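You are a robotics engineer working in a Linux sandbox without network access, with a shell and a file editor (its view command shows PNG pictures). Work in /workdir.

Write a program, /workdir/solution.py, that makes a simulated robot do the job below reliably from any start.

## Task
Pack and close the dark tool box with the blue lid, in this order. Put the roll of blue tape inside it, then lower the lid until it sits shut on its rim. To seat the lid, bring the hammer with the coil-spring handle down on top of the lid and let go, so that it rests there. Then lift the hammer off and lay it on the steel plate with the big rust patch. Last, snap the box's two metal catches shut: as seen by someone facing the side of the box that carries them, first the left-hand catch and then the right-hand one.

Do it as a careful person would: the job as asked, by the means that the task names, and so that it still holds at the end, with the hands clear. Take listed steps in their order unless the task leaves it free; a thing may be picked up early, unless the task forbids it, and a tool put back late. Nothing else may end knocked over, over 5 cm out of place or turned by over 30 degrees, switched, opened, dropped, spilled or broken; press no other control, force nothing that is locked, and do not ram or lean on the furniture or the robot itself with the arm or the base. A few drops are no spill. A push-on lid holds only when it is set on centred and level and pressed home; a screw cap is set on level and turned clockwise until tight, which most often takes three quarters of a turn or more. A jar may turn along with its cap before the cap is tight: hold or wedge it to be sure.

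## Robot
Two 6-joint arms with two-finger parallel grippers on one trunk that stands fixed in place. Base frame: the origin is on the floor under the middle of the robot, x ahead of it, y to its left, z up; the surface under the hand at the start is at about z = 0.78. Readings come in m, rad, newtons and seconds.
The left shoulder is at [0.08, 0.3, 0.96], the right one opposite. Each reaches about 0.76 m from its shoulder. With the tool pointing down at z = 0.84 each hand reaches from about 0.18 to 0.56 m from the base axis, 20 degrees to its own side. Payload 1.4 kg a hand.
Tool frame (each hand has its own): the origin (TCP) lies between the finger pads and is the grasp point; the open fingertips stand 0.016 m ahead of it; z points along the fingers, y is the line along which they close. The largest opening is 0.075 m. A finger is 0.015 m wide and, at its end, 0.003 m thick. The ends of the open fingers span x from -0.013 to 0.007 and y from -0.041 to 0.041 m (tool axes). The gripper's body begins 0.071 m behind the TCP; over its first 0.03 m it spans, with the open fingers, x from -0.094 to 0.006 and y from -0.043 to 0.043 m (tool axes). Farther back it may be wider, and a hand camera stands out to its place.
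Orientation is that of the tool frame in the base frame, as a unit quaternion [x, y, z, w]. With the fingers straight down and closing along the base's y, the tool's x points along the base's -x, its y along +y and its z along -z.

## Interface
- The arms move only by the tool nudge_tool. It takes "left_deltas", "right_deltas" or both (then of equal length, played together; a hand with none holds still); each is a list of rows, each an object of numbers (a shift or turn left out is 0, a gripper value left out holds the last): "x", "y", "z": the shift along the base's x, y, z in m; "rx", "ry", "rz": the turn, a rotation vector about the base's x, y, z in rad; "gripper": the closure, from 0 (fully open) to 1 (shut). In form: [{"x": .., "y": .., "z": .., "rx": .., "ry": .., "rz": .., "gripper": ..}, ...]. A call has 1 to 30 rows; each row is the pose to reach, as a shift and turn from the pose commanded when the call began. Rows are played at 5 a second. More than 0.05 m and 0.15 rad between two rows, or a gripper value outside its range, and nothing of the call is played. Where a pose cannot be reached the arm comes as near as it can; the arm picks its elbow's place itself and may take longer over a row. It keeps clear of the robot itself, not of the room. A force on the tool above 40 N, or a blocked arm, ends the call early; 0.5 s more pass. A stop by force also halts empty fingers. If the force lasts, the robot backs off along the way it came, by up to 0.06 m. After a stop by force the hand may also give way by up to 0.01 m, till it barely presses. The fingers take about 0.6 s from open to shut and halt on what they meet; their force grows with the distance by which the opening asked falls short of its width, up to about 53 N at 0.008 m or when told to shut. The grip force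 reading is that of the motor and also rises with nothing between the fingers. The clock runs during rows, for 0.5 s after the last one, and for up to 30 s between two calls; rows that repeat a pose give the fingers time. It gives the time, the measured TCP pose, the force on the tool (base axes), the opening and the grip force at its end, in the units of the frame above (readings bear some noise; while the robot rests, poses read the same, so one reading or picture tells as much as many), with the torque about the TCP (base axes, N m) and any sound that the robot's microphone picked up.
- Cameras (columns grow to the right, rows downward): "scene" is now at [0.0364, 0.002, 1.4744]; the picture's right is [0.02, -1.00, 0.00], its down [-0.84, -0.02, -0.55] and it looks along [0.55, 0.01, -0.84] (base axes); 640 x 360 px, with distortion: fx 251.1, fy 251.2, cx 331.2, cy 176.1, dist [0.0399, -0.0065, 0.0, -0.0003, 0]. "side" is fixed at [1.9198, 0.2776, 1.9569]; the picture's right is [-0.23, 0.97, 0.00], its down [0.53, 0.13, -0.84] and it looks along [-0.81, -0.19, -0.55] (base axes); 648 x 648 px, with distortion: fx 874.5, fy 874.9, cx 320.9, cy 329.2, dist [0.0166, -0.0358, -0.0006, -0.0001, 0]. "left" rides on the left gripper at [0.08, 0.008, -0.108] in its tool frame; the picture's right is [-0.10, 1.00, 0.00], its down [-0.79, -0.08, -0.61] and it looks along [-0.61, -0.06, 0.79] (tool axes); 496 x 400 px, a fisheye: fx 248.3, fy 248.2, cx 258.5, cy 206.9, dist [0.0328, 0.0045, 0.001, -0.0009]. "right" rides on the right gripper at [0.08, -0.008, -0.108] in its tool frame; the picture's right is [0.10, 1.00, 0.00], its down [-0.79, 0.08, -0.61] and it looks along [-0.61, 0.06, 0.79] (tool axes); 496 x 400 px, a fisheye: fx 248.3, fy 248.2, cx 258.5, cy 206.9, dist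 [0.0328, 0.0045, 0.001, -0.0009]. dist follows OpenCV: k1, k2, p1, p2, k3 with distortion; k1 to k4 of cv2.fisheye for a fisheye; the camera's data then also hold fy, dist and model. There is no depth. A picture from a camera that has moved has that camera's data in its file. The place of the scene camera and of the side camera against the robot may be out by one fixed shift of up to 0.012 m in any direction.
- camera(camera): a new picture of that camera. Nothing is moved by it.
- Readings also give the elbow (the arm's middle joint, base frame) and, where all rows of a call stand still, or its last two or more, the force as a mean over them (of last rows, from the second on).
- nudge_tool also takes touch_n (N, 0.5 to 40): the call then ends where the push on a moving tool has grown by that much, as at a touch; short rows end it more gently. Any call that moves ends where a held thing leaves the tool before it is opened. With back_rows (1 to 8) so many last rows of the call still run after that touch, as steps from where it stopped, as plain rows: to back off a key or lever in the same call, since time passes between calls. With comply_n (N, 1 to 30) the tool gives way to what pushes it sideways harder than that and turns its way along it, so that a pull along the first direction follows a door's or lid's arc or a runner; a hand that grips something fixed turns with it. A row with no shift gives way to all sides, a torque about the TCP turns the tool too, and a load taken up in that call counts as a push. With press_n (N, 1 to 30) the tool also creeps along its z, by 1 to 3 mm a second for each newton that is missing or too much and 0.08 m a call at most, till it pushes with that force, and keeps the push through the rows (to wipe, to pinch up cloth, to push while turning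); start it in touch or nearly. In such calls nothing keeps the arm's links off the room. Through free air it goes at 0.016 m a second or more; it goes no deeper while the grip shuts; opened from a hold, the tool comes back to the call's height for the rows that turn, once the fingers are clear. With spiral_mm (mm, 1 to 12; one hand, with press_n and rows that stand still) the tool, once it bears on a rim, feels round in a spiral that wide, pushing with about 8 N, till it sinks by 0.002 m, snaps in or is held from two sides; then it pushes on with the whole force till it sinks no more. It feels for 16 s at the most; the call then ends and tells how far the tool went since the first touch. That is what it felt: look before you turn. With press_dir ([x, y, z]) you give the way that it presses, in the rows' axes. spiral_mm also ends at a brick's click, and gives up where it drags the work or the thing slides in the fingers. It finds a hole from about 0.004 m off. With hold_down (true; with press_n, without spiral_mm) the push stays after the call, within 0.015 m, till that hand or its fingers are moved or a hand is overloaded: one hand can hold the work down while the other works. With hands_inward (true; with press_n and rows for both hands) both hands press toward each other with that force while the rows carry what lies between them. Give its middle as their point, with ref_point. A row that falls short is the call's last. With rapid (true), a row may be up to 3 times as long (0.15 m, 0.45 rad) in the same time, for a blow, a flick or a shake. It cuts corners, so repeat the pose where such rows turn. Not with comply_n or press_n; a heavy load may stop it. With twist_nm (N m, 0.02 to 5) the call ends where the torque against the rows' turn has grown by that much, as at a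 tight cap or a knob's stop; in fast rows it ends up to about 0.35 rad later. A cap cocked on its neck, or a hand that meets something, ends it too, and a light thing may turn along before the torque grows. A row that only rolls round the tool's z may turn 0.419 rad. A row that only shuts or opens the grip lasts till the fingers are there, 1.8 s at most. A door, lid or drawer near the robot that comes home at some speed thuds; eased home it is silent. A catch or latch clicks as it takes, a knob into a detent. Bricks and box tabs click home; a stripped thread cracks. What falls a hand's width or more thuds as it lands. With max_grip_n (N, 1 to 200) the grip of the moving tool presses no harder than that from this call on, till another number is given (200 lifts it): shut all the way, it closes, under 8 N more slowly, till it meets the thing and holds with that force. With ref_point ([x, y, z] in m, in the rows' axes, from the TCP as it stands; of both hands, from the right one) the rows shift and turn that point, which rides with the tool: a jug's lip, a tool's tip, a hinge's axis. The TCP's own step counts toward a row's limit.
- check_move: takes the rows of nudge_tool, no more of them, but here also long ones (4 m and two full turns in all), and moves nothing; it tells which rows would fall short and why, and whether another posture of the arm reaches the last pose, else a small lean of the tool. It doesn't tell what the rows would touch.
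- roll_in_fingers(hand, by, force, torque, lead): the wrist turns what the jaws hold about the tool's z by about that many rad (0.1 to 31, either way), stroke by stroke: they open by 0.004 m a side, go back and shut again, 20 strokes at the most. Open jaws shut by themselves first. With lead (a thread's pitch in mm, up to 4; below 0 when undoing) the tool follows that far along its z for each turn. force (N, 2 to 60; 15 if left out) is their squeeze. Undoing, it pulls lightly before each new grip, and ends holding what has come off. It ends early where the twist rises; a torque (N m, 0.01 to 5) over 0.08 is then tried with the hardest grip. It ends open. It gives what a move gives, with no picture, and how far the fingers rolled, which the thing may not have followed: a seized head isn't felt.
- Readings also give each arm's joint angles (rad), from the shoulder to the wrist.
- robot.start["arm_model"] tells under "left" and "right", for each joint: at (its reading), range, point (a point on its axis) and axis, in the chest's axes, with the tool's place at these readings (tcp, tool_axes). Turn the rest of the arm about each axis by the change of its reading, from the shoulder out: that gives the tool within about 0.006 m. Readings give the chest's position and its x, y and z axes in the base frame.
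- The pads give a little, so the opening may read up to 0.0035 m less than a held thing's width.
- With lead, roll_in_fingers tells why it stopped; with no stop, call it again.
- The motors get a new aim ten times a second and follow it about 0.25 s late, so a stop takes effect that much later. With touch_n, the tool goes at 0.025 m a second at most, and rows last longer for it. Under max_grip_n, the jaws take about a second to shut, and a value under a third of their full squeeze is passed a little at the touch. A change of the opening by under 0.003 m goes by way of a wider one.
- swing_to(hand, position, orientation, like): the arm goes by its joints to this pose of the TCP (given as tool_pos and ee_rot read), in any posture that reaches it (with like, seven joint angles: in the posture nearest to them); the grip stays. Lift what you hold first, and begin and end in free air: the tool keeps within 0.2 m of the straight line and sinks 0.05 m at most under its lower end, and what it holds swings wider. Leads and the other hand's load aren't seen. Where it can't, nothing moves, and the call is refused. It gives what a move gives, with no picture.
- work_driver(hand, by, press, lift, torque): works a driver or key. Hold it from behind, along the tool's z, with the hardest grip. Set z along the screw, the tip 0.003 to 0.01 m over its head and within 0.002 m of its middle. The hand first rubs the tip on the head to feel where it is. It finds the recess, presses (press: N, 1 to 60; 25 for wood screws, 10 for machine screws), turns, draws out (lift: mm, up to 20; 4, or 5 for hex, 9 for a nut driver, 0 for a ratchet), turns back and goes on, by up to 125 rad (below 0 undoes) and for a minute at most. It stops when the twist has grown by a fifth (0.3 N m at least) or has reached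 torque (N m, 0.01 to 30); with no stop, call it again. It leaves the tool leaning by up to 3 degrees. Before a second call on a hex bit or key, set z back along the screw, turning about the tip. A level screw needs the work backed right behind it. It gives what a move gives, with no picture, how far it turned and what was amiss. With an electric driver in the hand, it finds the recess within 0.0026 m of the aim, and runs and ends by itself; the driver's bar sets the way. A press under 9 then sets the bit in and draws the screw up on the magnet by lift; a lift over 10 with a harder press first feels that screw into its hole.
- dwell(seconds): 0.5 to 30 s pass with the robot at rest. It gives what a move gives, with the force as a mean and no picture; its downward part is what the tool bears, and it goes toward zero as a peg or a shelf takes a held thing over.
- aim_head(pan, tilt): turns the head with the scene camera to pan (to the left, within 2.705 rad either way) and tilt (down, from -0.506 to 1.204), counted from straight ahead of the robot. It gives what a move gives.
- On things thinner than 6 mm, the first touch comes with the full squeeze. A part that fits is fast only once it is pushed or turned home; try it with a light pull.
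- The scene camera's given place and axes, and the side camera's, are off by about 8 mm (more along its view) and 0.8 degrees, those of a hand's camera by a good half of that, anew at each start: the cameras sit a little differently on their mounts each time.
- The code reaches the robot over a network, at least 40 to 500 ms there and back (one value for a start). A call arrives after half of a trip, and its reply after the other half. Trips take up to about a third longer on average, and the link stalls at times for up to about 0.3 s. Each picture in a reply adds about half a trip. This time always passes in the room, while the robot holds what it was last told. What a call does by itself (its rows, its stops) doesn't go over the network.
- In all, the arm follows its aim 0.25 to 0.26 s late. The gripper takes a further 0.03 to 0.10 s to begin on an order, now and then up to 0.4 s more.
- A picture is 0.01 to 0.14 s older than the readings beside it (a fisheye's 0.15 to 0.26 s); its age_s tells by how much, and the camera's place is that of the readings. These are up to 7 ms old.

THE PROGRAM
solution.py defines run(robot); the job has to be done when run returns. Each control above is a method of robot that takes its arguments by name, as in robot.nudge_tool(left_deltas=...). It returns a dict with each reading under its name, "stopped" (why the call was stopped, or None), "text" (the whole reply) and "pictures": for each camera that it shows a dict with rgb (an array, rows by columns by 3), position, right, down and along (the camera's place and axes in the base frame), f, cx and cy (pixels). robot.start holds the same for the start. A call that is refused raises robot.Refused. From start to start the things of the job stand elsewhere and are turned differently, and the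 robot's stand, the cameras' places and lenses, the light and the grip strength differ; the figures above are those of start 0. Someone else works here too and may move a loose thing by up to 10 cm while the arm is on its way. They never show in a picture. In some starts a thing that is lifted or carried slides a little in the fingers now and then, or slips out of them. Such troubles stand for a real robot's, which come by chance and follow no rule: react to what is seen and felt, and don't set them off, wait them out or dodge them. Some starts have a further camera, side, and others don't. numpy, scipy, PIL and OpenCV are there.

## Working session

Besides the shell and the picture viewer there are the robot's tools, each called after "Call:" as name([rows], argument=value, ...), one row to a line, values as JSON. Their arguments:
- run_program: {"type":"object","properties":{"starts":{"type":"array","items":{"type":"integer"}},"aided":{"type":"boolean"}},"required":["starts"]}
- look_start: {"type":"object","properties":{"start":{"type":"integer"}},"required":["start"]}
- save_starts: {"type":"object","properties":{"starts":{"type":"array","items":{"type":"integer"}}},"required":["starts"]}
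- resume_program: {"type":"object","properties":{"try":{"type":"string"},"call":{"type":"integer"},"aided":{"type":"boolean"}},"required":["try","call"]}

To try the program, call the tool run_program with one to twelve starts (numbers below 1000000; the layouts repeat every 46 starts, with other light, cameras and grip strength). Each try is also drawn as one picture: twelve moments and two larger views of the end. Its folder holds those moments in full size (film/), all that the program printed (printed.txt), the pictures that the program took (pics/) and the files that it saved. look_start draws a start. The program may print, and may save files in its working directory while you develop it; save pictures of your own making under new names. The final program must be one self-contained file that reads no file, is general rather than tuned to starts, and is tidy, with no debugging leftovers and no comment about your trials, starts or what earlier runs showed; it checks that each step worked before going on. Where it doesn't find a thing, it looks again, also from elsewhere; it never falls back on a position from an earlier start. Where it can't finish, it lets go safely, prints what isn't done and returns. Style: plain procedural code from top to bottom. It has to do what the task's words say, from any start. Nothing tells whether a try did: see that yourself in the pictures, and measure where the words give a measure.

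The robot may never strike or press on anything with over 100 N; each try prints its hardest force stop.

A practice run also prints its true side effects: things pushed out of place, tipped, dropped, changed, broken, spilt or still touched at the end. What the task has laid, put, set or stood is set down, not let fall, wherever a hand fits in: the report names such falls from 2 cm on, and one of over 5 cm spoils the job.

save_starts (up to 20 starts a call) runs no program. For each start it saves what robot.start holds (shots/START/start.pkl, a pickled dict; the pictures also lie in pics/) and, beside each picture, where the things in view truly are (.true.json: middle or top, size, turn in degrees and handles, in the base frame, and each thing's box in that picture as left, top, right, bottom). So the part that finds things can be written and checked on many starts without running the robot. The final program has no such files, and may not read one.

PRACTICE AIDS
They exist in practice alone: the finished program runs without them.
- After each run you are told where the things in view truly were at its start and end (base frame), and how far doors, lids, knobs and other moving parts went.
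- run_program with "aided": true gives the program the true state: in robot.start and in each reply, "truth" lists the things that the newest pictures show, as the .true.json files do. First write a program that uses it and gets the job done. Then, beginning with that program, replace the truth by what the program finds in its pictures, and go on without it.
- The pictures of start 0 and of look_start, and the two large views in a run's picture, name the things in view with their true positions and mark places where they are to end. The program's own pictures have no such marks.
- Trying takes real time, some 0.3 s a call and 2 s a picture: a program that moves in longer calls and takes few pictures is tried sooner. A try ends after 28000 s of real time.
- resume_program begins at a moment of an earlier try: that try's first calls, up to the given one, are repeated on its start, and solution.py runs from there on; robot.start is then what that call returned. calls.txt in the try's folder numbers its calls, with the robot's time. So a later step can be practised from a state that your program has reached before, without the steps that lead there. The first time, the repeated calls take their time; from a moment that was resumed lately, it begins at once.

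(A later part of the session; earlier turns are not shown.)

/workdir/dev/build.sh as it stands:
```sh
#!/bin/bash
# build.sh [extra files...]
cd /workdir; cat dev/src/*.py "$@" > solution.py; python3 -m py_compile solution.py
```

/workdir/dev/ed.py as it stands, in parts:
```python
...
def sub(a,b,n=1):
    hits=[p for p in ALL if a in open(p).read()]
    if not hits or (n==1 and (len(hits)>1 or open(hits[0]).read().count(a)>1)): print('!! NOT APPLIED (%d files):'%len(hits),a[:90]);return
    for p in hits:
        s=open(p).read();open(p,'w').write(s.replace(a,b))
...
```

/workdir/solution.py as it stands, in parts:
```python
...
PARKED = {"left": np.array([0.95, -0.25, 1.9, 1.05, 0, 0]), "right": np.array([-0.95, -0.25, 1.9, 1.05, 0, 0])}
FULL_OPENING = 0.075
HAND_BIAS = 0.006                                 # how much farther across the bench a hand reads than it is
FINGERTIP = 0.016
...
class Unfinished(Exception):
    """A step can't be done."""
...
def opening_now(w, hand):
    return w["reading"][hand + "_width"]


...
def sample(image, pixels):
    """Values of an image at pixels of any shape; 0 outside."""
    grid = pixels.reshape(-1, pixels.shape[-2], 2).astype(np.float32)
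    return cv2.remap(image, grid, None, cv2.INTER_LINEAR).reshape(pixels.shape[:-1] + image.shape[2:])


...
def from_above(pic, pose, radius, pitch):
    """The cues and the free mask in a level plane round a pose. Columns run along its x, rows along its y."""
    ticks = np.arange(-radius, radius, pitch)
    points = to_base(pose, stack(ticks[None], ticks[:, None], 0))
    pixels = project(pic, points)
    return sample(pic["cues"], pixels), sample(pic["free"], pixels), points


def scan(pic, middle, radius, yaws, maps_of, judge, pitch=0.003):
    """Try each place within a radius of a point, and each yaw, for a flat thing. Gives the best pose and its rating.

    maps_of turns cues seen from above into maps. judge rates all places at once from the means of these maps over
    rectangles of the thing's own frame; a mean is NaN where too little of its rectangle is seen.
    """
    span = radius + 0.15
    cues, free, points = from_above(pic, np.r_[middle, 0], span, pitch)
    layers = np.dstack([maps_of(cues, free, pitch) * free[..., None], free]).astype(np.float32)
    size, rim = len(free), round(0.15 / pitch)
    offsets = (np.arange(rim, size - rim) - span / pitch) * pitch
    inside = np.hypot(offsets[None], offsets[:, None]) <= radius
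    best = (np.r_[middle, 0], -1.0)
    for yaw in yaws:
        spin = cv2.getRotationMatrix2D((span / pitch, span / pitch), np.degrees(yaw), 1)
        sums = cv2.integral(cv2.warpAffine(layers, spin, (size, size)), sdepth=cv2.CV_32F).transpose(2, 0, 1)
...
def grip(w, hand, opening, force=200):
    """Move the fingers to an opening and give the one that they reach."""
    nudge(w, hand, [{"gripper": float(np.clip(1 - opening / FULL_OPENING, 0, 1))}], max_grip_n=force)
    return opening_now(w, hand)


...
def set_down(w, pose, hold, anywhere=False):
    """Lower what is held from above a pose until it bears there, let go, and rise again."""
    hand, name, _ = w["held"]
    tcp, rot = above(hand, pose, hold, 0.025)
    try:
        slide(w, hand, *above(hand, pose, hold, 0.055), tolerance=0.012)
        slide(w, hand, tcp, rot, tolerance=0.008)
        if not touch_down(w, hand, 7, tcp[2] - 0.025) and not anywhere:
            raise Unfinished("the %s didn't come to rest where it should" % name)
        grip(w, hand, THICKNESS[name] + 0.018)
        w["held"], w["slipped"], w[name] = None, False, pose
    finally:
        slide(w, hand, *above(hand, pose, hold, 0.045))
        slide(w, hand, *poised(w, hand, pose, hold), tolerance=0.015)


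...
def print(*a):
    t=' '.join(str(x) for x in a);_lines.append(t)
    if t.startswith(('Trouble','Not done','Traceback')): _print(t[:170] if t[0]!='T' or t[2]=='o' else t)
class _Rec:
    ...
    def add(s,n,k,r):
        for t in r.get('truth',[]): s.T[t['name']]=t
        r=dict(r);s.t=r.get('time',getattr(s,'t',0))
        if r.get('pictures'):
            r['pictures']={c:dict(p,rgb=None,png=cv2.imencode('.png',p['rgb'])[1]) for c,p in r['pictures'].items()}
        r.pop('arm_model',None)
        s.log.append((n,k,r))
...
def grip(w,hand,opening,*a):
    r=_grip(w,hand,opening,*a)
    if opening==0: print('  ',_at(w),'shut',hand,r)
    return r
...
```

Call:
run_program(starts=[324,443,273,489,370], aided=true)

```text
start 324: the program ran to its end; ended at 586 s after 246 calls; force stops 0; side effects: masking tape was dropped, not set down; masking tape was let fall 13 cm into its place; picture: runs/022_start324/film.png
truly, at the start (base frame, m): masking tape middle [0.344, 0.015, 0.792], turned -102.0 degrees; tool box middle [0.643, -0.091, 0.841], turned 168.0 degrees; tool box lid middle [0.605, -0.261, 0.998], turned to 105.0 degrees (shut 0.0, open 105.0); chipping hammer middle [0.457, 0.253, 0.794], turned -19.0 degrees; rusty base plate middle [0.513, -0.391, 0.784], turned -152.0 degrees; left tool box catch middle [0.78, 0.011, 0.879], turned to 90.0 degrees (shut 0.0, open 90.0); right tool box catch middle [0.562, 0.06, 0.879], turned to 90.0 degrees (shut 0.0, open 90.0); fine grinding disc middle [0.498, 0.47, 0.789], turned 120.0 degrees; small bolt middle [0.414, 0.55, 0.784], turned 90.0 degrees; small bolt middle [0.374, 0.55, 0.784], turned 90.0 degrees; tube offcut middle [0.51, -0.57, 0.792], turned 110.0 degrees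; wire brush middle [0.65, 0.5, 0.8], turned 90.0 degrees; fibre sanding disc middle [0.518, 0.631, 0.782], turned 120.0 degrees; fibre sanding disc middle [0.509, 0.641, 0.784], turned 160.0 degrees; tube offcut middle [0.595, -0.55, 0.792], turned -170.0 degrees; flat file middle [0.73, 0.508, 0.789], turned 90.0 degrees
truly, at the end (base frame, m): masking tape middle [0.67, -0.086, 0.796], turned -147.0 degrees; tool box middle [0.643, -0.089, 0.841], turned 179.0 degrees; tool box lid middle [0.643, -0.087, 0.947], turned to -0.0 degrees (shut 0.0, open 105.0); chipping hammer middle [0.548, -0.382, 0.801], turned -156.0 degrees; rusty base plate middle [0.513, -0.391, 0.784], turned -152.0 degrees; left tool box catch middle [0.757, 0.024, 0.901], turned to 0.0 degrees (shut 0.0, open 90.0); right tool box catch middle [0.533, 0.027, 0.901], turned to 0.0 degrees (shut 0.0, open 90.0); small bolt middle [0.374, 0.55, 0.784], turned 90.0 degrees; small bolt middle [0.414, 0.55, 0.784], turned 90.0 degrees; vice jaw middle [0.198, -0.81, 0.85], slid to -0.0 (shut 0.0, open 0.08); vice screw bar middle [0.123, -0.81, 0.826], turned to -0.0 degrees (shut 0.0, open 200.0); fine grinding disc middle [0.498, 0.47, 0.789], turned 120.0 degrees; tube offcut middle [0.51, -0.57, 0.792], turned 110.0 degrees; fibre sanding disc middle [0.509, 0.641, 0.784], turned 160.0 degrees; fibre sanding disc middle [0.518, 0.631, 0.782], turned 120.0 degrees; tube offcut middle [0.55, -0.635, 0.792], turned 150.0 degrees
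truly, parts that move: tool box lid turns from 0 (shut) to 105 (open) degrees: 105 at the start, -0 to 105 on the way, -0 at the end; left tool box catch turns from 0 (shut) to 90 (open) degrees: 90 at the start, -0 to 90 on the way, 0 at the end; right tool box catch turns from 0 (shut) to 90 (open) degrees: 90 at the start, -0 to 90 on the way, 0 at the end; vice jaw slides from 0 (shut) to 80 (open) mm: -0 at the start, -0 to -0 on the way, -0 at the end; vice screw bar turns from 0 (shut) to 200 (open) degrees: -0 at the start, -0 to -0 on the way, -0 at the end; spindle lock button slides from 0 (shut) to 4 (open) mm: -0 at the start, -0 to -0 on the way, -0 at the end; socket switch turns from -10 (shut) to 10 (open) degrees: 10 at the start, 10 to 10 on the way, 10 at the end; grinder switch slides from 0 (shut) to 10 (open) mm: -0 at the start, -0 to -0 on the way, -0 at the end
Trouble, trying to put the tape in the box: TEST DROP tape other
Trouble, trying to rest the hammer on the lid: the hammer isn't where it was

start 443: the program ran to its end; ended at 508 s after 221 calls; force stops 0; side effects: masking tape was dropped, not set down; masking tape was let fall 14 cm into its place; picture: runs/022_start443/film.png
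truly, at the start (base frame, m): masking tape middle [0.308, 0.072, 0.792], turned -47.0 degrees; tool box middle [0.654, 0.052, 0.841], turned 160.0 degrees; tool box lid middle [0.593, -0.112, 0.998], turned to 105.0 degrees (shut 0.0, open 105.0); chipping hammer middle [0.455, 0.354, 0.794], turned -20.0 degrees; rusty base plate middle [0.453, -0.232, 0.784], turned -103.0 degrees; left tool box catch middle [0.804, 0.134, 0.879], turned to 90.0 degrees (shut 0.0, open 90.0); right tool box catch middle [0.594, 0.212, 0.879], turned to 90.0 degrees (shut 0.0, open 90.0); tube offcut middle [0.51, -0.47, 0.792], turned 110.0 degrees; tube offcut middle [0.595, -0.45, 0.792], turned -170.0 degrees; tube offcut middle [0.55, -0.535, 0.792], turned 150.0 degrees; fine grinding disc middle [0.498, 0.57, 0.789], turned 120.0 degrees; small bolt middle [0.374, 0.65, 0.784], turned 90.0 degrees; small bolt middle [0.414, 0.65, 0.784], turned 90.0 degrees; offcut tin middle [0.55, -0.67, 0.835], turned 90.0 degrees; coarse grinding disc middle [0.807, 0.333, 0.797], turned -171.0 degrees; wire brush middle [0.65, 0.6, 0.8], turned 90.0 degrees
truly, at the end (base frame, m): masking tape middle [0.663, 0.04, 0.796], turned 38.0 degrees; tool box middle [0.663, 0.045, 0.841], turned 177.0 degrees; tool box lid middle [0.663, 0.047, 0.947], turned to -0.0 degrees (shut 0.0, open 105.0); chipping hammer middle [0.469, -0.222, 0.8], turned -108.0 degrees; rusty base plate middle [0.453, -0.232, 0.784], turned -103.0 degrees; left tool box catch middle [0.781, 0.152, 0.901], turned to 0.0 degrees (shut 0.0, open 90.0); right tool box catch middle [0.558, 0.165, 0.901], turned to 0.0 degrees (shut 0.0, open 90.0); vice jaw middle [0.198, -0.71, 0.85], slid to -0.0 (shut 0.0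, open 0.08); vice screw bar middle [0.123, -0.71, 0.826], turned to -0.0 degrees (shut 0.0, open 200.0); small bolt middle [0.374, 0.65, 0.784], turned 90.0 degrees; socket switch middle [0.274, 0.795, 0.834], turned to 10.0 degrees (shut -10.0, open 10.0); small bolt middle [0.414, 0.65, 0.784], turned 90.0 degrees; tube offcut middle [0.51, -0.47, 0.792], turned 110.0 degrees; fine grinding disc middle [0.498, 0.57, 0.789], turned 120.0 degrees; grinder plug middle [0.275, 0.88, 0.842], turned 90.0 degrees; tube offcut middle [0.55, -0.535, 0.792], turned 150.0 degrees
truly, parts that move: tool box lid turns from 0 (shut) to 105 (open) degrees: 105 at the start, -0 to 105 on the way, -0 at the end; left tool box catch turns from 0 (shut) to 90 (open) degrees: 90 at the start, -0 to 90 on the way, 0 at the end; right tool box catch turns from 0 (shut) to 90 (open) degrees: 90 at the start, -0 to 90 on the way, 0 at the end; socket switch turns from -10 (shut) to 10 (open) degrees: 10 at the start, 10 to 10 on the way, 10 at the end; vice jaw slides from 0 (shut) to 80 (open) mm: -0 at the start, -0 to -0 on the way, -0 at the end; vice screw bar turns from 0 (shut) to 200 (open) degrees: -0 at the start, -0 to -0 on the way, -0 at the end; spindle lock button slides from 0 (shut) to 4 (open) mm: -0 at the start, -0 to -0 on the way, -0 at the end; grinder switch slides from 0 (shut) to 10 (open) mm: -0 at the start, -0 to -0 on the way, -0 at the end
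Trouble, trying to put the tape in the box: TEST DROP tape other

start 273: the program ran to its end; ended at 409 s after 186 calls; force stops 0; side effects: masking tape was dropped, not set down; masking tape was let fall 12 cm into its place; picture: runs/022_start273/film.png
truly, at the start (base frame, m): masking tape middle [0.358, 0.05, 0.792], turned -156.0 degrees; tool box middle [0.668, -0.12, 0.841], turned 180.0 degrees; tool box lid middle [0.668, -0.295, 0.998], turned to 105.0 degrees (shut 0.0, open 105.0); chipping hammer middle [0.617, 0.154, 0.794], turned -94.0 degrees; rusty base plate middle [0.507, -0.477, 0.784], turned 68.0 degrees; left tool box catch middle [0.78, 0.01, 0.879], turned to 90.0 degrees (shut 0.0, open 90.0); right tool box catch middle [0.556, 0.01, 0.879], turned to 90.0 degrees (shut 0.0, open 90.0); fine grinding disc middle [0.548, 0.42, 0.789], turned 120.0 degrees; small bolt middle [0.424, 0.5, 0.784], turned 90.0 degrees; small bolt middle [0.464, 0.5, 0.784], turned 90.0 degrees; fibre sanding disc middle [0.568, 0.581, 0.782], turned 120.0 degrees; fibre sanding disc middle [0.559, 0.591, 0.784], turned 160.0 degrees; wire brush middle [0.7, 0.45, 0.8], turned 90.0 degrees; fibre sanding disc middle [0.588, 0.634, 0.781], turned 90.0 degrees; tube offcut middle [0.56, -0.62, 0.792], turned 110.0 degrees; flat file middle [0.78, 0.458, 0.789], turned 90.0 degrees
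truly, at the end (base frame, m): masking tape middle [0.656, -0.126, 0.796], turned -142.0 degrees; tool box middle [0.66, -0.122, 0.841], turned 179.0 degrees; tool box lid middle [0.66, -0.121, 0.947], turned to -0.0 degrees (shut 0.0, open 105.0); chipping hammer middle [0.527, -0.47, 0.8], turned -123.0 degrees; rusty base plate middle [0.507, -0.477, 0.784], turned 68.0 degrees; left tool box catch middle [0.773, -0.01, 0.901], turned to 0.0 degrees (shut 0.0, open 90.0); right tool box catch middle [0.549, -0.007, 0.901], turned to 0.0 degrees (shut 0.0, open 90.0); small bolt middle [0.424, 0.5, 0.784], turned 90.0 degrees; small bolt middle [0.464, 0.5, 0.784], turned 90.0 degrees; vice jaw middle [0.248, -0.86, 0.85], slid to -0.0 (shut 0.0, open 0.08); vice screw bar middle [0.173, -0.86, 0.826], turned to -0.0 degrees (shut 0.0, open 200.0); fine grinding disc middle [0.548, 0.42, 0.789], turned 120.0 degrees; fibre sanding disc middle [0.559, 0.591, 0.784], turned 160.0 degrees; fibre sanding disc middle [0.568, 0.581, 0.782], turned 120.0 degrees; tube offcut middle [0.56, -0.62, 0.792], turned 110.0 degrees
truly, parts that move: tool box lid turns from 0 (shut) to 105 (open) degrees: 105 at the start, -0 to 105 on the way, -0 at the end; left tool box catch turns from 0 (shut) to 90 (open) degrees: 90 at the start, 0 to 90 on the way, 0 at the end; right tool box catch turns from 0 (shut) to 90 (open) degrees: 90 at the start, -0 to 90 on the way, 0 at the end; vice jaw slides from 0 (shut) to 80 (open) mm: -0 at the start, -0 to -0 on the way, -0 at the end; vice screw bar turns from 0 (shut) to 200 (open) degrees: -0 at the start, -0 to -0 on the way, -0 at the end; socket switch turns from -10 (shut) to 10 (open) degrees: 10 at the start, 10 to 10 on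 the way, 10 at the end; spindle lock button slides from 0 (shut) to 4 (open) mm: -0 at the start, -0 to -0 on the way, -0 at the end; grinder switch slides from 0 (shut) to 10 (open) mm: -0 at the start, -0 to -0 on the way, -0 at the end
Trouble, trying to put the tape in the box: the tape isn't where it was
Trouble, trying to put the tape in the box: TEST DROP tape other
Trouble, trying to put the tape in the box: the box isn't where it was

start 489: the program ran to its end; ended at 488 s after 230 calls; force stops 0; side effects: masking tape was dropped, not set down; masking tape was let fall 14 cm into its place; picture: runs/022_start489/film.png
truly, at the start (base frame, m): masking tape middle [0.308, 0.072, 0.792], turned -47.0 degrees; tool box middle [0.654, 0.052, 0.841], turned 160.0 degrees; tool box lid middle [0.593, -0.112, 0.998], turned to 105.0 degrees (shut 0.0, open 105.0); chipping hammer middle [0.455, 0.354, 0.794], turned -20.0 degrees; rusty base plate middle [0.453, -0.232, 0.784], turned -103.0 degrees; left tool box catch middle [0.804, 0.134, 0.879], turned to 90.0 degrees (shut 0.0, open 90.0); right tool box catch middle [0.594, 0.212, 0.879], turned to 90.0 degrees (shut 0.0, open 90.0); tube offcut middle [0.51, -0.47, 0.792], turned 110.0 degrees; tube offcut middle [0.595, -0.45, 0.792], turned -170.0 degrees; tube offcut middle [0.55, -0.535, 0.792], turned 150.0 degrees; fine grinding disc middle [0.498, 0.57, 0.789], turned 120.0 degrees; small bolt middle [0.374, 0.65, 0.784], turned 90.0 degrees; small bolt middle [0.414, 0.65, 0.784], turned 90.0 degrees; offcut tin middle [0.55, -0.67, 0.835], turned 90.0 degrees; coarse grinding disc middle [0.807, 0.333, 0.797], turned -171.0 degrees; wire brush middle [0.65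, 0.6, 0.8], turned 90.0 degrees
truly, at the end (base frame, m): masking tape middle [0.673, 0.053, 0.796], turned 29.0 degrees; tool box middle [0.653, 0.045, 0.841], turned 176.0 degrees; tool box lid middle [0.653, 0.046, 0.947], turned to -0.0 degrees (shut 0.0, open 105.0); chipping hammer middle [0.471, -0.214, 0.801], turned -95.0 degrees; rusty base plate middle [0.453, -0.232, 0.784], turned -103.0 degrees; left tool box catch middle [0.772, 0.151, 0.901], turned to 0.0 degrees (shut 0.0, open 90.0); right tool box catch middle [0.549, 0.165, 0.901], turned to 0.0 degrees (shut 0.0, open 90.0); vice jaw middle [0.198, -0.71, 0.85], slid to -0.0 (shut 0.0, open 0.08); vice screw bar middle [0.123, -0.71, 0.826], turned to -0.0 degrees (shut 0.0, open 200.0); small bolt middle [0.374, 0.65, 0.784], turned 90.0 degrees; tube offcut middle [0.51, -0.47, 0.792], turned 110.0 degrees; fine grinding disc middle [0.498, 0.57, 0.789], turned 120.0 degrees; tube offcut middle [0.55, -0.535, 0.792], turned 150.0 degrees; offcut tin middle [0.55, -0.67, 0.835], turned 90.0 degrees; tube offcut middle [0.595, -0.45, 0.792], turned -170.0 degrees; fibre sanding disc middle [0.509, 0.741, 0.784], turned 160.0 degrees
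truly, parts that move: tool box lid turns from 0 (shut) to 105 (open) degrees: 105 at the start, -0 to 105 on the way, -0 at the end; left tool box catch turns from 0 (shut) to 90 (open) degrees: 90 at the start, -0 to 90 on the way, 0 at the end; right tool box catch turns from 0 (shut) to 90 (open) degrees: 90 at the start, -0 to 90 on the way, 0 at the end; socket switch turns from -10 (shut) to 10 (open) degrees: 10 at the start, 10 to 10 on the way, 10 at the end; spindle lock button slides from 0 (shut) to 4 (open) mm: -0 at the start, -0 to -0 on the way, -0 at the end; vice jaw slides from 0 (shut) to 80 (open) mm: -0 at the start, -0 to -0 on the way, -0 at the end; vice screw bar turns from 0 (shut) to 200 (open) degrees: -0 at the start, -0 to -0 on the way, -0 at the end; grinder switch slides from 0 (shut) to 10 (open) mm: -0 at the start, -0 to -0 on the way, -0 at the end
Trouble, trying to put the tape in the box: TEST DROP tape other

start 370: the program ran to its end; ended at 525 s after 234 calls; force stops 0; side effects: masking tape was dropped, not set down; masking tape was let fall 15 cm into its place; picture: runs/022_start370/film.png
truly, at the start (base frame, m): masking tape middle [0.344, 0.015, 0.792], turned -102.0 degrees; tool box middle [0.643, -0.091, 0.841], turned 168.0 degrees; tool box lid middle [0.605, -0.261, 0.998], turned to 105.0 degrees (shut 0.0, open 105.0); chipping hammer middle [0.457, 0.253, 0.794], turned -19.0 degrees; rusty base plate middle [0.513, -0.391, 0.784], turned -152.0 degrees; left tool box catch middle [0.78, 0.011, 0.879], turned to 90.0 degrees (shut 0.0, open 90.0); right tool box catch middle [0.562, 0.06, 0.879], turned to 90.0 degrees (shut 0.0, open 90.0); fine grinding disc middle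 [0.498, 0.47, 0.789], turned 120.0 degrees; small bolt middle [0.414, 0.55, 0.784], turned 90.0 degrees; small bolt middle [0.374, 0.55, 0.784], turned 90.0 degrees; wire brush middle [0.65, 0.5, 0.8], turned 90.0 degrees; tube offcut middle [0.51, -0.57, 0.792], turned 110.0 degrees; fibre sanding disc middle [0.518, 0.631, 0.782], turned 120.0 degrees; fibre sanding disc middle [0.509, 0.641, 0.784], turned 160.0 degrees; tube offcut middle [0.595, -0.55, 0.792], turned -170.0 degrees; flat file middle [0.73, 0.508, 0.789], turned 90.0 degrees
truly, at the end (base frame, m): masking tape middle [0.661, -0.085, 0.796], turned -171.0 degrees; tool box middle [0.647, -0.092, 0.841], turned -179.0 degrees; tool box lid middle [0.647, -0.09, 0.947], turned to -0.0 degrees (shut 0.0, open 105.0); chipping hammer middle [0.535, -0.384, 0.8], turned -153.0 degrees; rusty base plate middle [0.513, -0.391, 0.784], turned -152.0 degrees; left tool box catch middle [0.757, 0.024, 0.901], turned to 0.0 degrees (shut 0.0, open 90.0); right tool box catch middle [0.533, 0.02, 0.901], turned to 0.0 degrees (shut 0.0, open 90.0); socket switch middle [0.274, 0.695, 0.834], turned to 10.0 degrees (shut -10.0, open 10.0); small bolt middle [0.374, 0.55, 0.784], turned 90.0 degrees; small bolt middle [0.414, 0.55, 0.784], turned 90.0 degrees; vice jaw middle [0.198, -0.81, 0.85], slid to -0.0 (shut 0.0, open 0.08); vice screw bar middle [0.123, -0.81, 0.826], turned to -0.0 degrees (shut 0.0, open 200.0); fine grinding disc middle [0.498, 0.47, 0.789], turned 120.0 degrees; tube offcut middle [0.51, -0.57, 0.792], turned 110.0 degrees; fibre sanding disc middle [0.509, 0.641, 0.784], turned 160.0 degrees; fibre sanding disc middle [0.518, 0.631, 0.782], turned 120.0 degrees
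truly, parts that move: tool box lid turns from 0 (shut) to 105 (open) degrees: 105 at the start, -0 to 105 on the way, -0 at the end; left tool box catch turns from 0 (shut) to 90 (open) degrees: 90 at the start, -0 to 90 on the way, 0 at the end; right tool box catch turns from 0 (shut) to 90 (open) degrees: 90 at the start, -0 to 90 on the way, 0 at the end; socket switch turns from -10 (shut) to 10 (open) degrees: 10 at the start, 10 to 10 on the way, 10 at the end; vice jaw slides from 0 (shut) to 80 (open) mm: -0 at the start, -0 to -0 on the way, -0 at the end; spindle lock button slides from 0 (shut) to 4 (open) mm: -0 at the start, -0 to -0 on the way, -0 at the end; vice screw bar turns from 0 (shut) to 200 (open) degrees: -0 at the start, -0 to -0 on the way, -0 at the end; grinder switch slides from 0 (shut) to 10 (open) mm: -0 at the start, -0 to -0 on the way, -0 at the end
Trouble, trying to put the tape in the box: TEST DROP tape other
```

```bash
cd /workdir && grep -B4 -A3 "isn't where" runs/022_start324/dev.txt runs/022_start273/dev.txt -h | cut -c1-190; grep -h "sight right box" runs/022_*/dev.txt | tail -30 | grep -v "0.01 " | cut -c1-120
```

```text
   #103 t236 find hammer [1.0, 0.54, 1.0] err [-1  2  0 -5] 
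   plan_seating 10s 0.43 right hold [0.045 0.    0.016] [-0.619 -0.04  -0.785] place [-0.026 -0.055  0.177  3.118]
   #106 t266 sight right hammer [0.66] err [-9  8 -5 -4] 
   #108 t269 sight right hammer 0.008 [0.4] FAILED 
Trouble, trying to rest the hammer on the lid: the hammer isn't where it was
   #112 t279 find_box [0.9] err [8 7 0 1] lid 0.00
   #113 t279 find hammer [1.0, 0.54, 1.0] err [-1  1  0 -5] 
   plan_seating 10s 0.43 right hold [0.045 0.    0.016] [-0.62  -0.036 -0.783] place [-0.026 -0.053  0.177  3.134]
--
   #9 t18 find tape [1.0, 0.17] err [-10  -6   0   0] 
   plan_tape 3s 0.51 right hold [-0.047  0.     0.017] [ 0.005  0.551 -0.835] place [-0.016 -0.013  0.004 -0.91 ]
   #12 t29 sight right tape [1.0] err [ 0  5 12  0] 
   #14 t31 sight right tape 0.008 [0.56, 1.0, 1.0] FAILED 
Trouble, trying to put the tape in the box: the tape isn't where it was
   #18 t41 find_box [0.95] err [-4 -5  0  0] lid 1.83
   #19 t41 find tape [1.0, 0.17, 0.19] err [-6 -6  0  0] 
   plan_tape 2s 0.51 right hold [-0.045  0.013  0.017] [ 0.157  0.528 -0.835] place [-0.016 -0.013  0.004 -0.629]
--
   #53 t108 shut right 0.0191
   #57 t115 sight right box 0.01 [0.83] err [ 8 -4 13 -1] lid 1.83
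   #63 t126 touch 7 calls 3 moved [ 12.   5. -29.] z 0.8110 above -3
   #67 t130 sight right box [0.79, 0.71] FAILED lid 1.83
Trouble, trying to put the tape in the box: the box isn't where it was
   #69 t138 find_box [0.94] err [-3 -5  0  0] lid 1.83
   #70 t138 find tape [0.33, 0.98, 0.97] err [-8 -4  4  0] 
Done: put the tape in the box
   #45 t96 sight right box [0.9] err [-1 -5  6  0] lid 1.83
   #67 t130 sight right box [0.79, 0.71] FAILED lid 1.83
   #74 t146 sight right box [0.57] err [-21   0  -3   1] lid 1.83
   #34 t76 sight right box [0.85, 0.88] err [ 47  -3 -10  -5] lid 1.83
   #57 t115 sight right box [0.96] err [19 -3 -8 -3] lid 1.83
   #63 t130 sight right box [0.58] err [ 9  9 -2  1] lid 1.83
   #176 t451 sight right box [0.75] err [11  5 -3  0] lid 0.00
   #35 t75 sight right box [0.93] err [17  6 -5 -1] lid 1.83
   #55 t106 sight right box [0.97] err [17  2  2 -2] lid 1.83
   #61 t122 sight right box [0.61] err [6 3 3 1] lid 1.83
   #163 t393 sight right box [0.81] err [ 3  8 -7  0] lid 0.00
   #62 t117 sight right box [0.6] err [ 1  7 10 -1] lid 1.83
   #148 t383 sight right box [0.57] err [-1 12  8  0] lid 0.00
   #60 t116 sight right box [0.6] err [-7  2  9 -1] lid 1.83
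   #135 t323 sight right box [0.69, 0.6, 0.59] err [-12   3  11   1] lid 0.00
   #177 t398 sight right box [0.73] err [-10   9  19  -1] lid 0.00
```

```bash
cd /workdir && dev/build.sh && awk 'length>120' solution.py; python3 - <<'EOF'
import ast,re,collections
s=open('/workdir/solution.py').read();t=ast.parse(s)
defs=set()
for n in t.body:
    if isinstance(n,(ast.FunctionDef,ast.ClassDef)): defs.add(n.name)
    elif isinstance(n,ast.Assign):
        for x in ast.walk(n.targets[0]):
            if isinstance(x,ast.Name): defs.add(x.id)
    elif isinstance(n,(ast.Import,ast.ImportFrom)):
        for a in n.names: defs.add((a.asname or a.name))
used=collections.Counter(x.id for x in ast.walk(t) if isinstance(x,ast.Name) and isinstance(x.ctx,ast.Load))
print('unused',[d for d in defs if not used[d]])
for f in ast.walk(t):
    if isinstance(f,ast.FunctionDef):
        st={x.id for x in ast.walk(f) if isinstance(x,ast.Name) and isinstance(x.ctx,ast.Store)}|{a.arg for a in f.args.args}
        ld={x.id for x in ast.walk(f) if isinstance(x,ast.Name) and isinstance(x.ctx,ast.Load)}
        if st-ld-{'_'}: print(f.name,st-ld-{'_'})
print(collections.Counter(re.findall(r'w\["([a-z ]+)"\]',s)))
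print(re.findall(r'open\(|truth|pickle|import os',s))
import random
random.seed();print(random.sample(range(1000,999999),12))
EOF
sed -n '/^def recover/,$p' solution.py | sed -n '1,32p'; sed -n '/^def face_catches/,$p' solution.py; wc -l solution.py
```

```text
unused ['run']
scan {'points'}
maps_of {'free', 'pitch'}
maps_of {'free', 'pitch'}
Counter({'box': 25, 'lid': 20, 'held': 14, 'reading': 10, 'hammer': 10, 'tape': 6, 'heard': 6, 'robot': 4, 'plate': 4, 'leverage': 4, 'mishaps': 3, 'slipped': 3, 'box aim': 3, 'head shift': 2, 'head turn': 2, 'open catches': 2, 'bench': 2})
[]
[407402, 210414, 802206, 183180, 803193, 21203, 629906, 308854, 363642, 484118, 74248, 809155]
def recover(w):
    """After a mishap: set what is still held back where it came from, and draw the arms away."""
    if w["held"] is not None:
        hand, name, hold = w["held"]
        if grip(w, hand, 0.0) < 0.003:
            w["held"], w["slipped"] = None, True
        else:
            go(w, hand, *poised(w, hand, w[name], hold))
            set_down(w, w[name], hold, anywhere=True)
    park(w, *HANDS)


def to_be_taken_anew(w):
    """A thing that has slipped from the fingers isn't laid down, even if it fell into its place."""
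    return w["slipped"] and w["mishaps"] < 5


# ---------------------------------------------------------------- the job

def pack_tape(w):
    """Put the roll on the floor of the box. The box's wall may hide it from the head there, so the hand looks."""
    find_box(w)
    find(w, "tape")
    if not over_box(w, w["tape"]) or to_be_taken_anew(w):
        w["bench"] = to_base(w["tape"], ring(TAPE_OUTER, 0))
        plan = plan_tape(w)
        move(w, "tape", "box", plan)
        sight(w, plan.hand, "box")
        sight(w, plan.hand, "tape")
        park(w, plan.hand)
        if not over_box(w, w["tape"], 0.025 - TAPE_OUTER):
            raise Unfinished("the tape isn't in the box")
def face_catches(w):
    """If the left arm can't get square to the far catch, turn the box a little about its middle, end by end."""
    find_box(w)
    if w["box aim"] is None:
        w["box aim"] = plan_turning(w)
    for hand in ("right", "left") * 2:
        spot = TURNING_SPOTS[hand]
        depth = abs(spot[1]) - abs(to_own(w["box"], to_base(w["box aim"], spot))[1])
        if depth > 0.01:
            push(w, hand, np.array([spot, spot - np.sign(spot[1]) * (depth + 0.005) * Y]), "box")
            park(w, hand)
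            find_box(w)


def snap_catch(w, side):
    """Flip a catch up until it clicks."""
    if "click" not in w["heard"]:
        find_box(w)
        stroke = CATCH_PIVOTS[side] + CATCH_STROKE + w["leverage"] * Y
        w["leverage"] += 0.007                    # the next stroke runs farther out after a jam, and in after a miss
        if push(w, "left", stroke, side):
            w["leverage"] -= 0.013
    if "click" not in w["heard"]:
        raise Unfinished("the %s catch hasn't taken" % side)
    w["heard"], w["leverage"] = "", 0.0
    w["open catches"].remove(side)


def attempt(w, aim, step):
    """Do a step and tell whether it went well. Whatever goes wrong, the program must go on to let go safely."""
    try:
        step(w)
        return True
    except Exception as trouble:
        print("Trouble, trying to %s: %s" % (aim, trouble))
        return False


def run(robot):
    w = {"robot": robot, "reading": robot.start, "heard": "", "held": None, "slipped": False, "mishaps": 0,
         "head shift": np.zeros(3), "head turn": np.zeros(3),
         "box": None, "box aim": None, "tape": None, "hammer": None, "plate": None, "bench": np.zeros((0, 3)),
         "lid": LID_OPEN, "open catches": ["left", "right"], "leverage": 0.0}
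    steps = [("find the tool box", get_bearings), ("put the tape in the box", pack_tape), ("shut the lid", shut_lid),
             ("rest the hammer on the lid", seat_lid), ("lay the hammer on the plate", lay_hammer),
             ("get at the catches", face_catches), ("snap the left catch", partial(snap_catch, side="left")),
             ("snap the right catch", partial(snap_catch, side="right")), ("draw the hands clear", recover)]
    for index, (aim, step) in enumerate(steps):
        for mishaps in range(6):
            w["mishaps"] = mishaps
            if attempt(w, aim, step):
                print("Done:", aim)
                break
            for _ in range(3):
                if attempt(w, "let go and draw back", recover):
                    break
        else:
            print("Not done:", "; ".join(aim for aim, _ in steps[index:]))
            return
1532 solution.py
```

```bash
cd /workdir && cat > /tmp/e6.py <<'EOF'
exec(open('/workdir/dev/ed.py').read())
sub('''    cues, free, points = from_above(pic, np.r_[middle, 0], span, pitch)''','''    cues, free, _ = from_above(pic, np.r_[middle, 0], span, pitch)''')
sub('''            raise Unfinished("the %s didn't come to rest where it should" % name)
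''','''            raise Unfinished("the %s didn't come to rest where it should" % name)
        if opening_now(w, hand) < SHUT_EMPTY:
            raise Unfinished("the %s has slipped from the fingers" % name)
''')
sub('''        if grip(w, hand, 0.0) < 0.003:''','''        if grip(w, hand, 0.0) < SHUT_EMPTY:''')
sub('''FULL_OPENING = 0.075
''','''FULL_OPENING, SHUT_EMPTY = 0.075, 0.003
''')
EOF
python3 /tmp/e6.py; dev/build.sh; cp solution.py /tmp/final_a.py; python3 -c "
print([s%46 for s in [407402, 210414, 802206, 183180, 803193, 21203, 629906, 308854, 363642, 484118, 74248, 809155]])"
```

```text
[26, 10, 12, 8, 33, 43, 28, 10, 12, 14, 4, 15]
```

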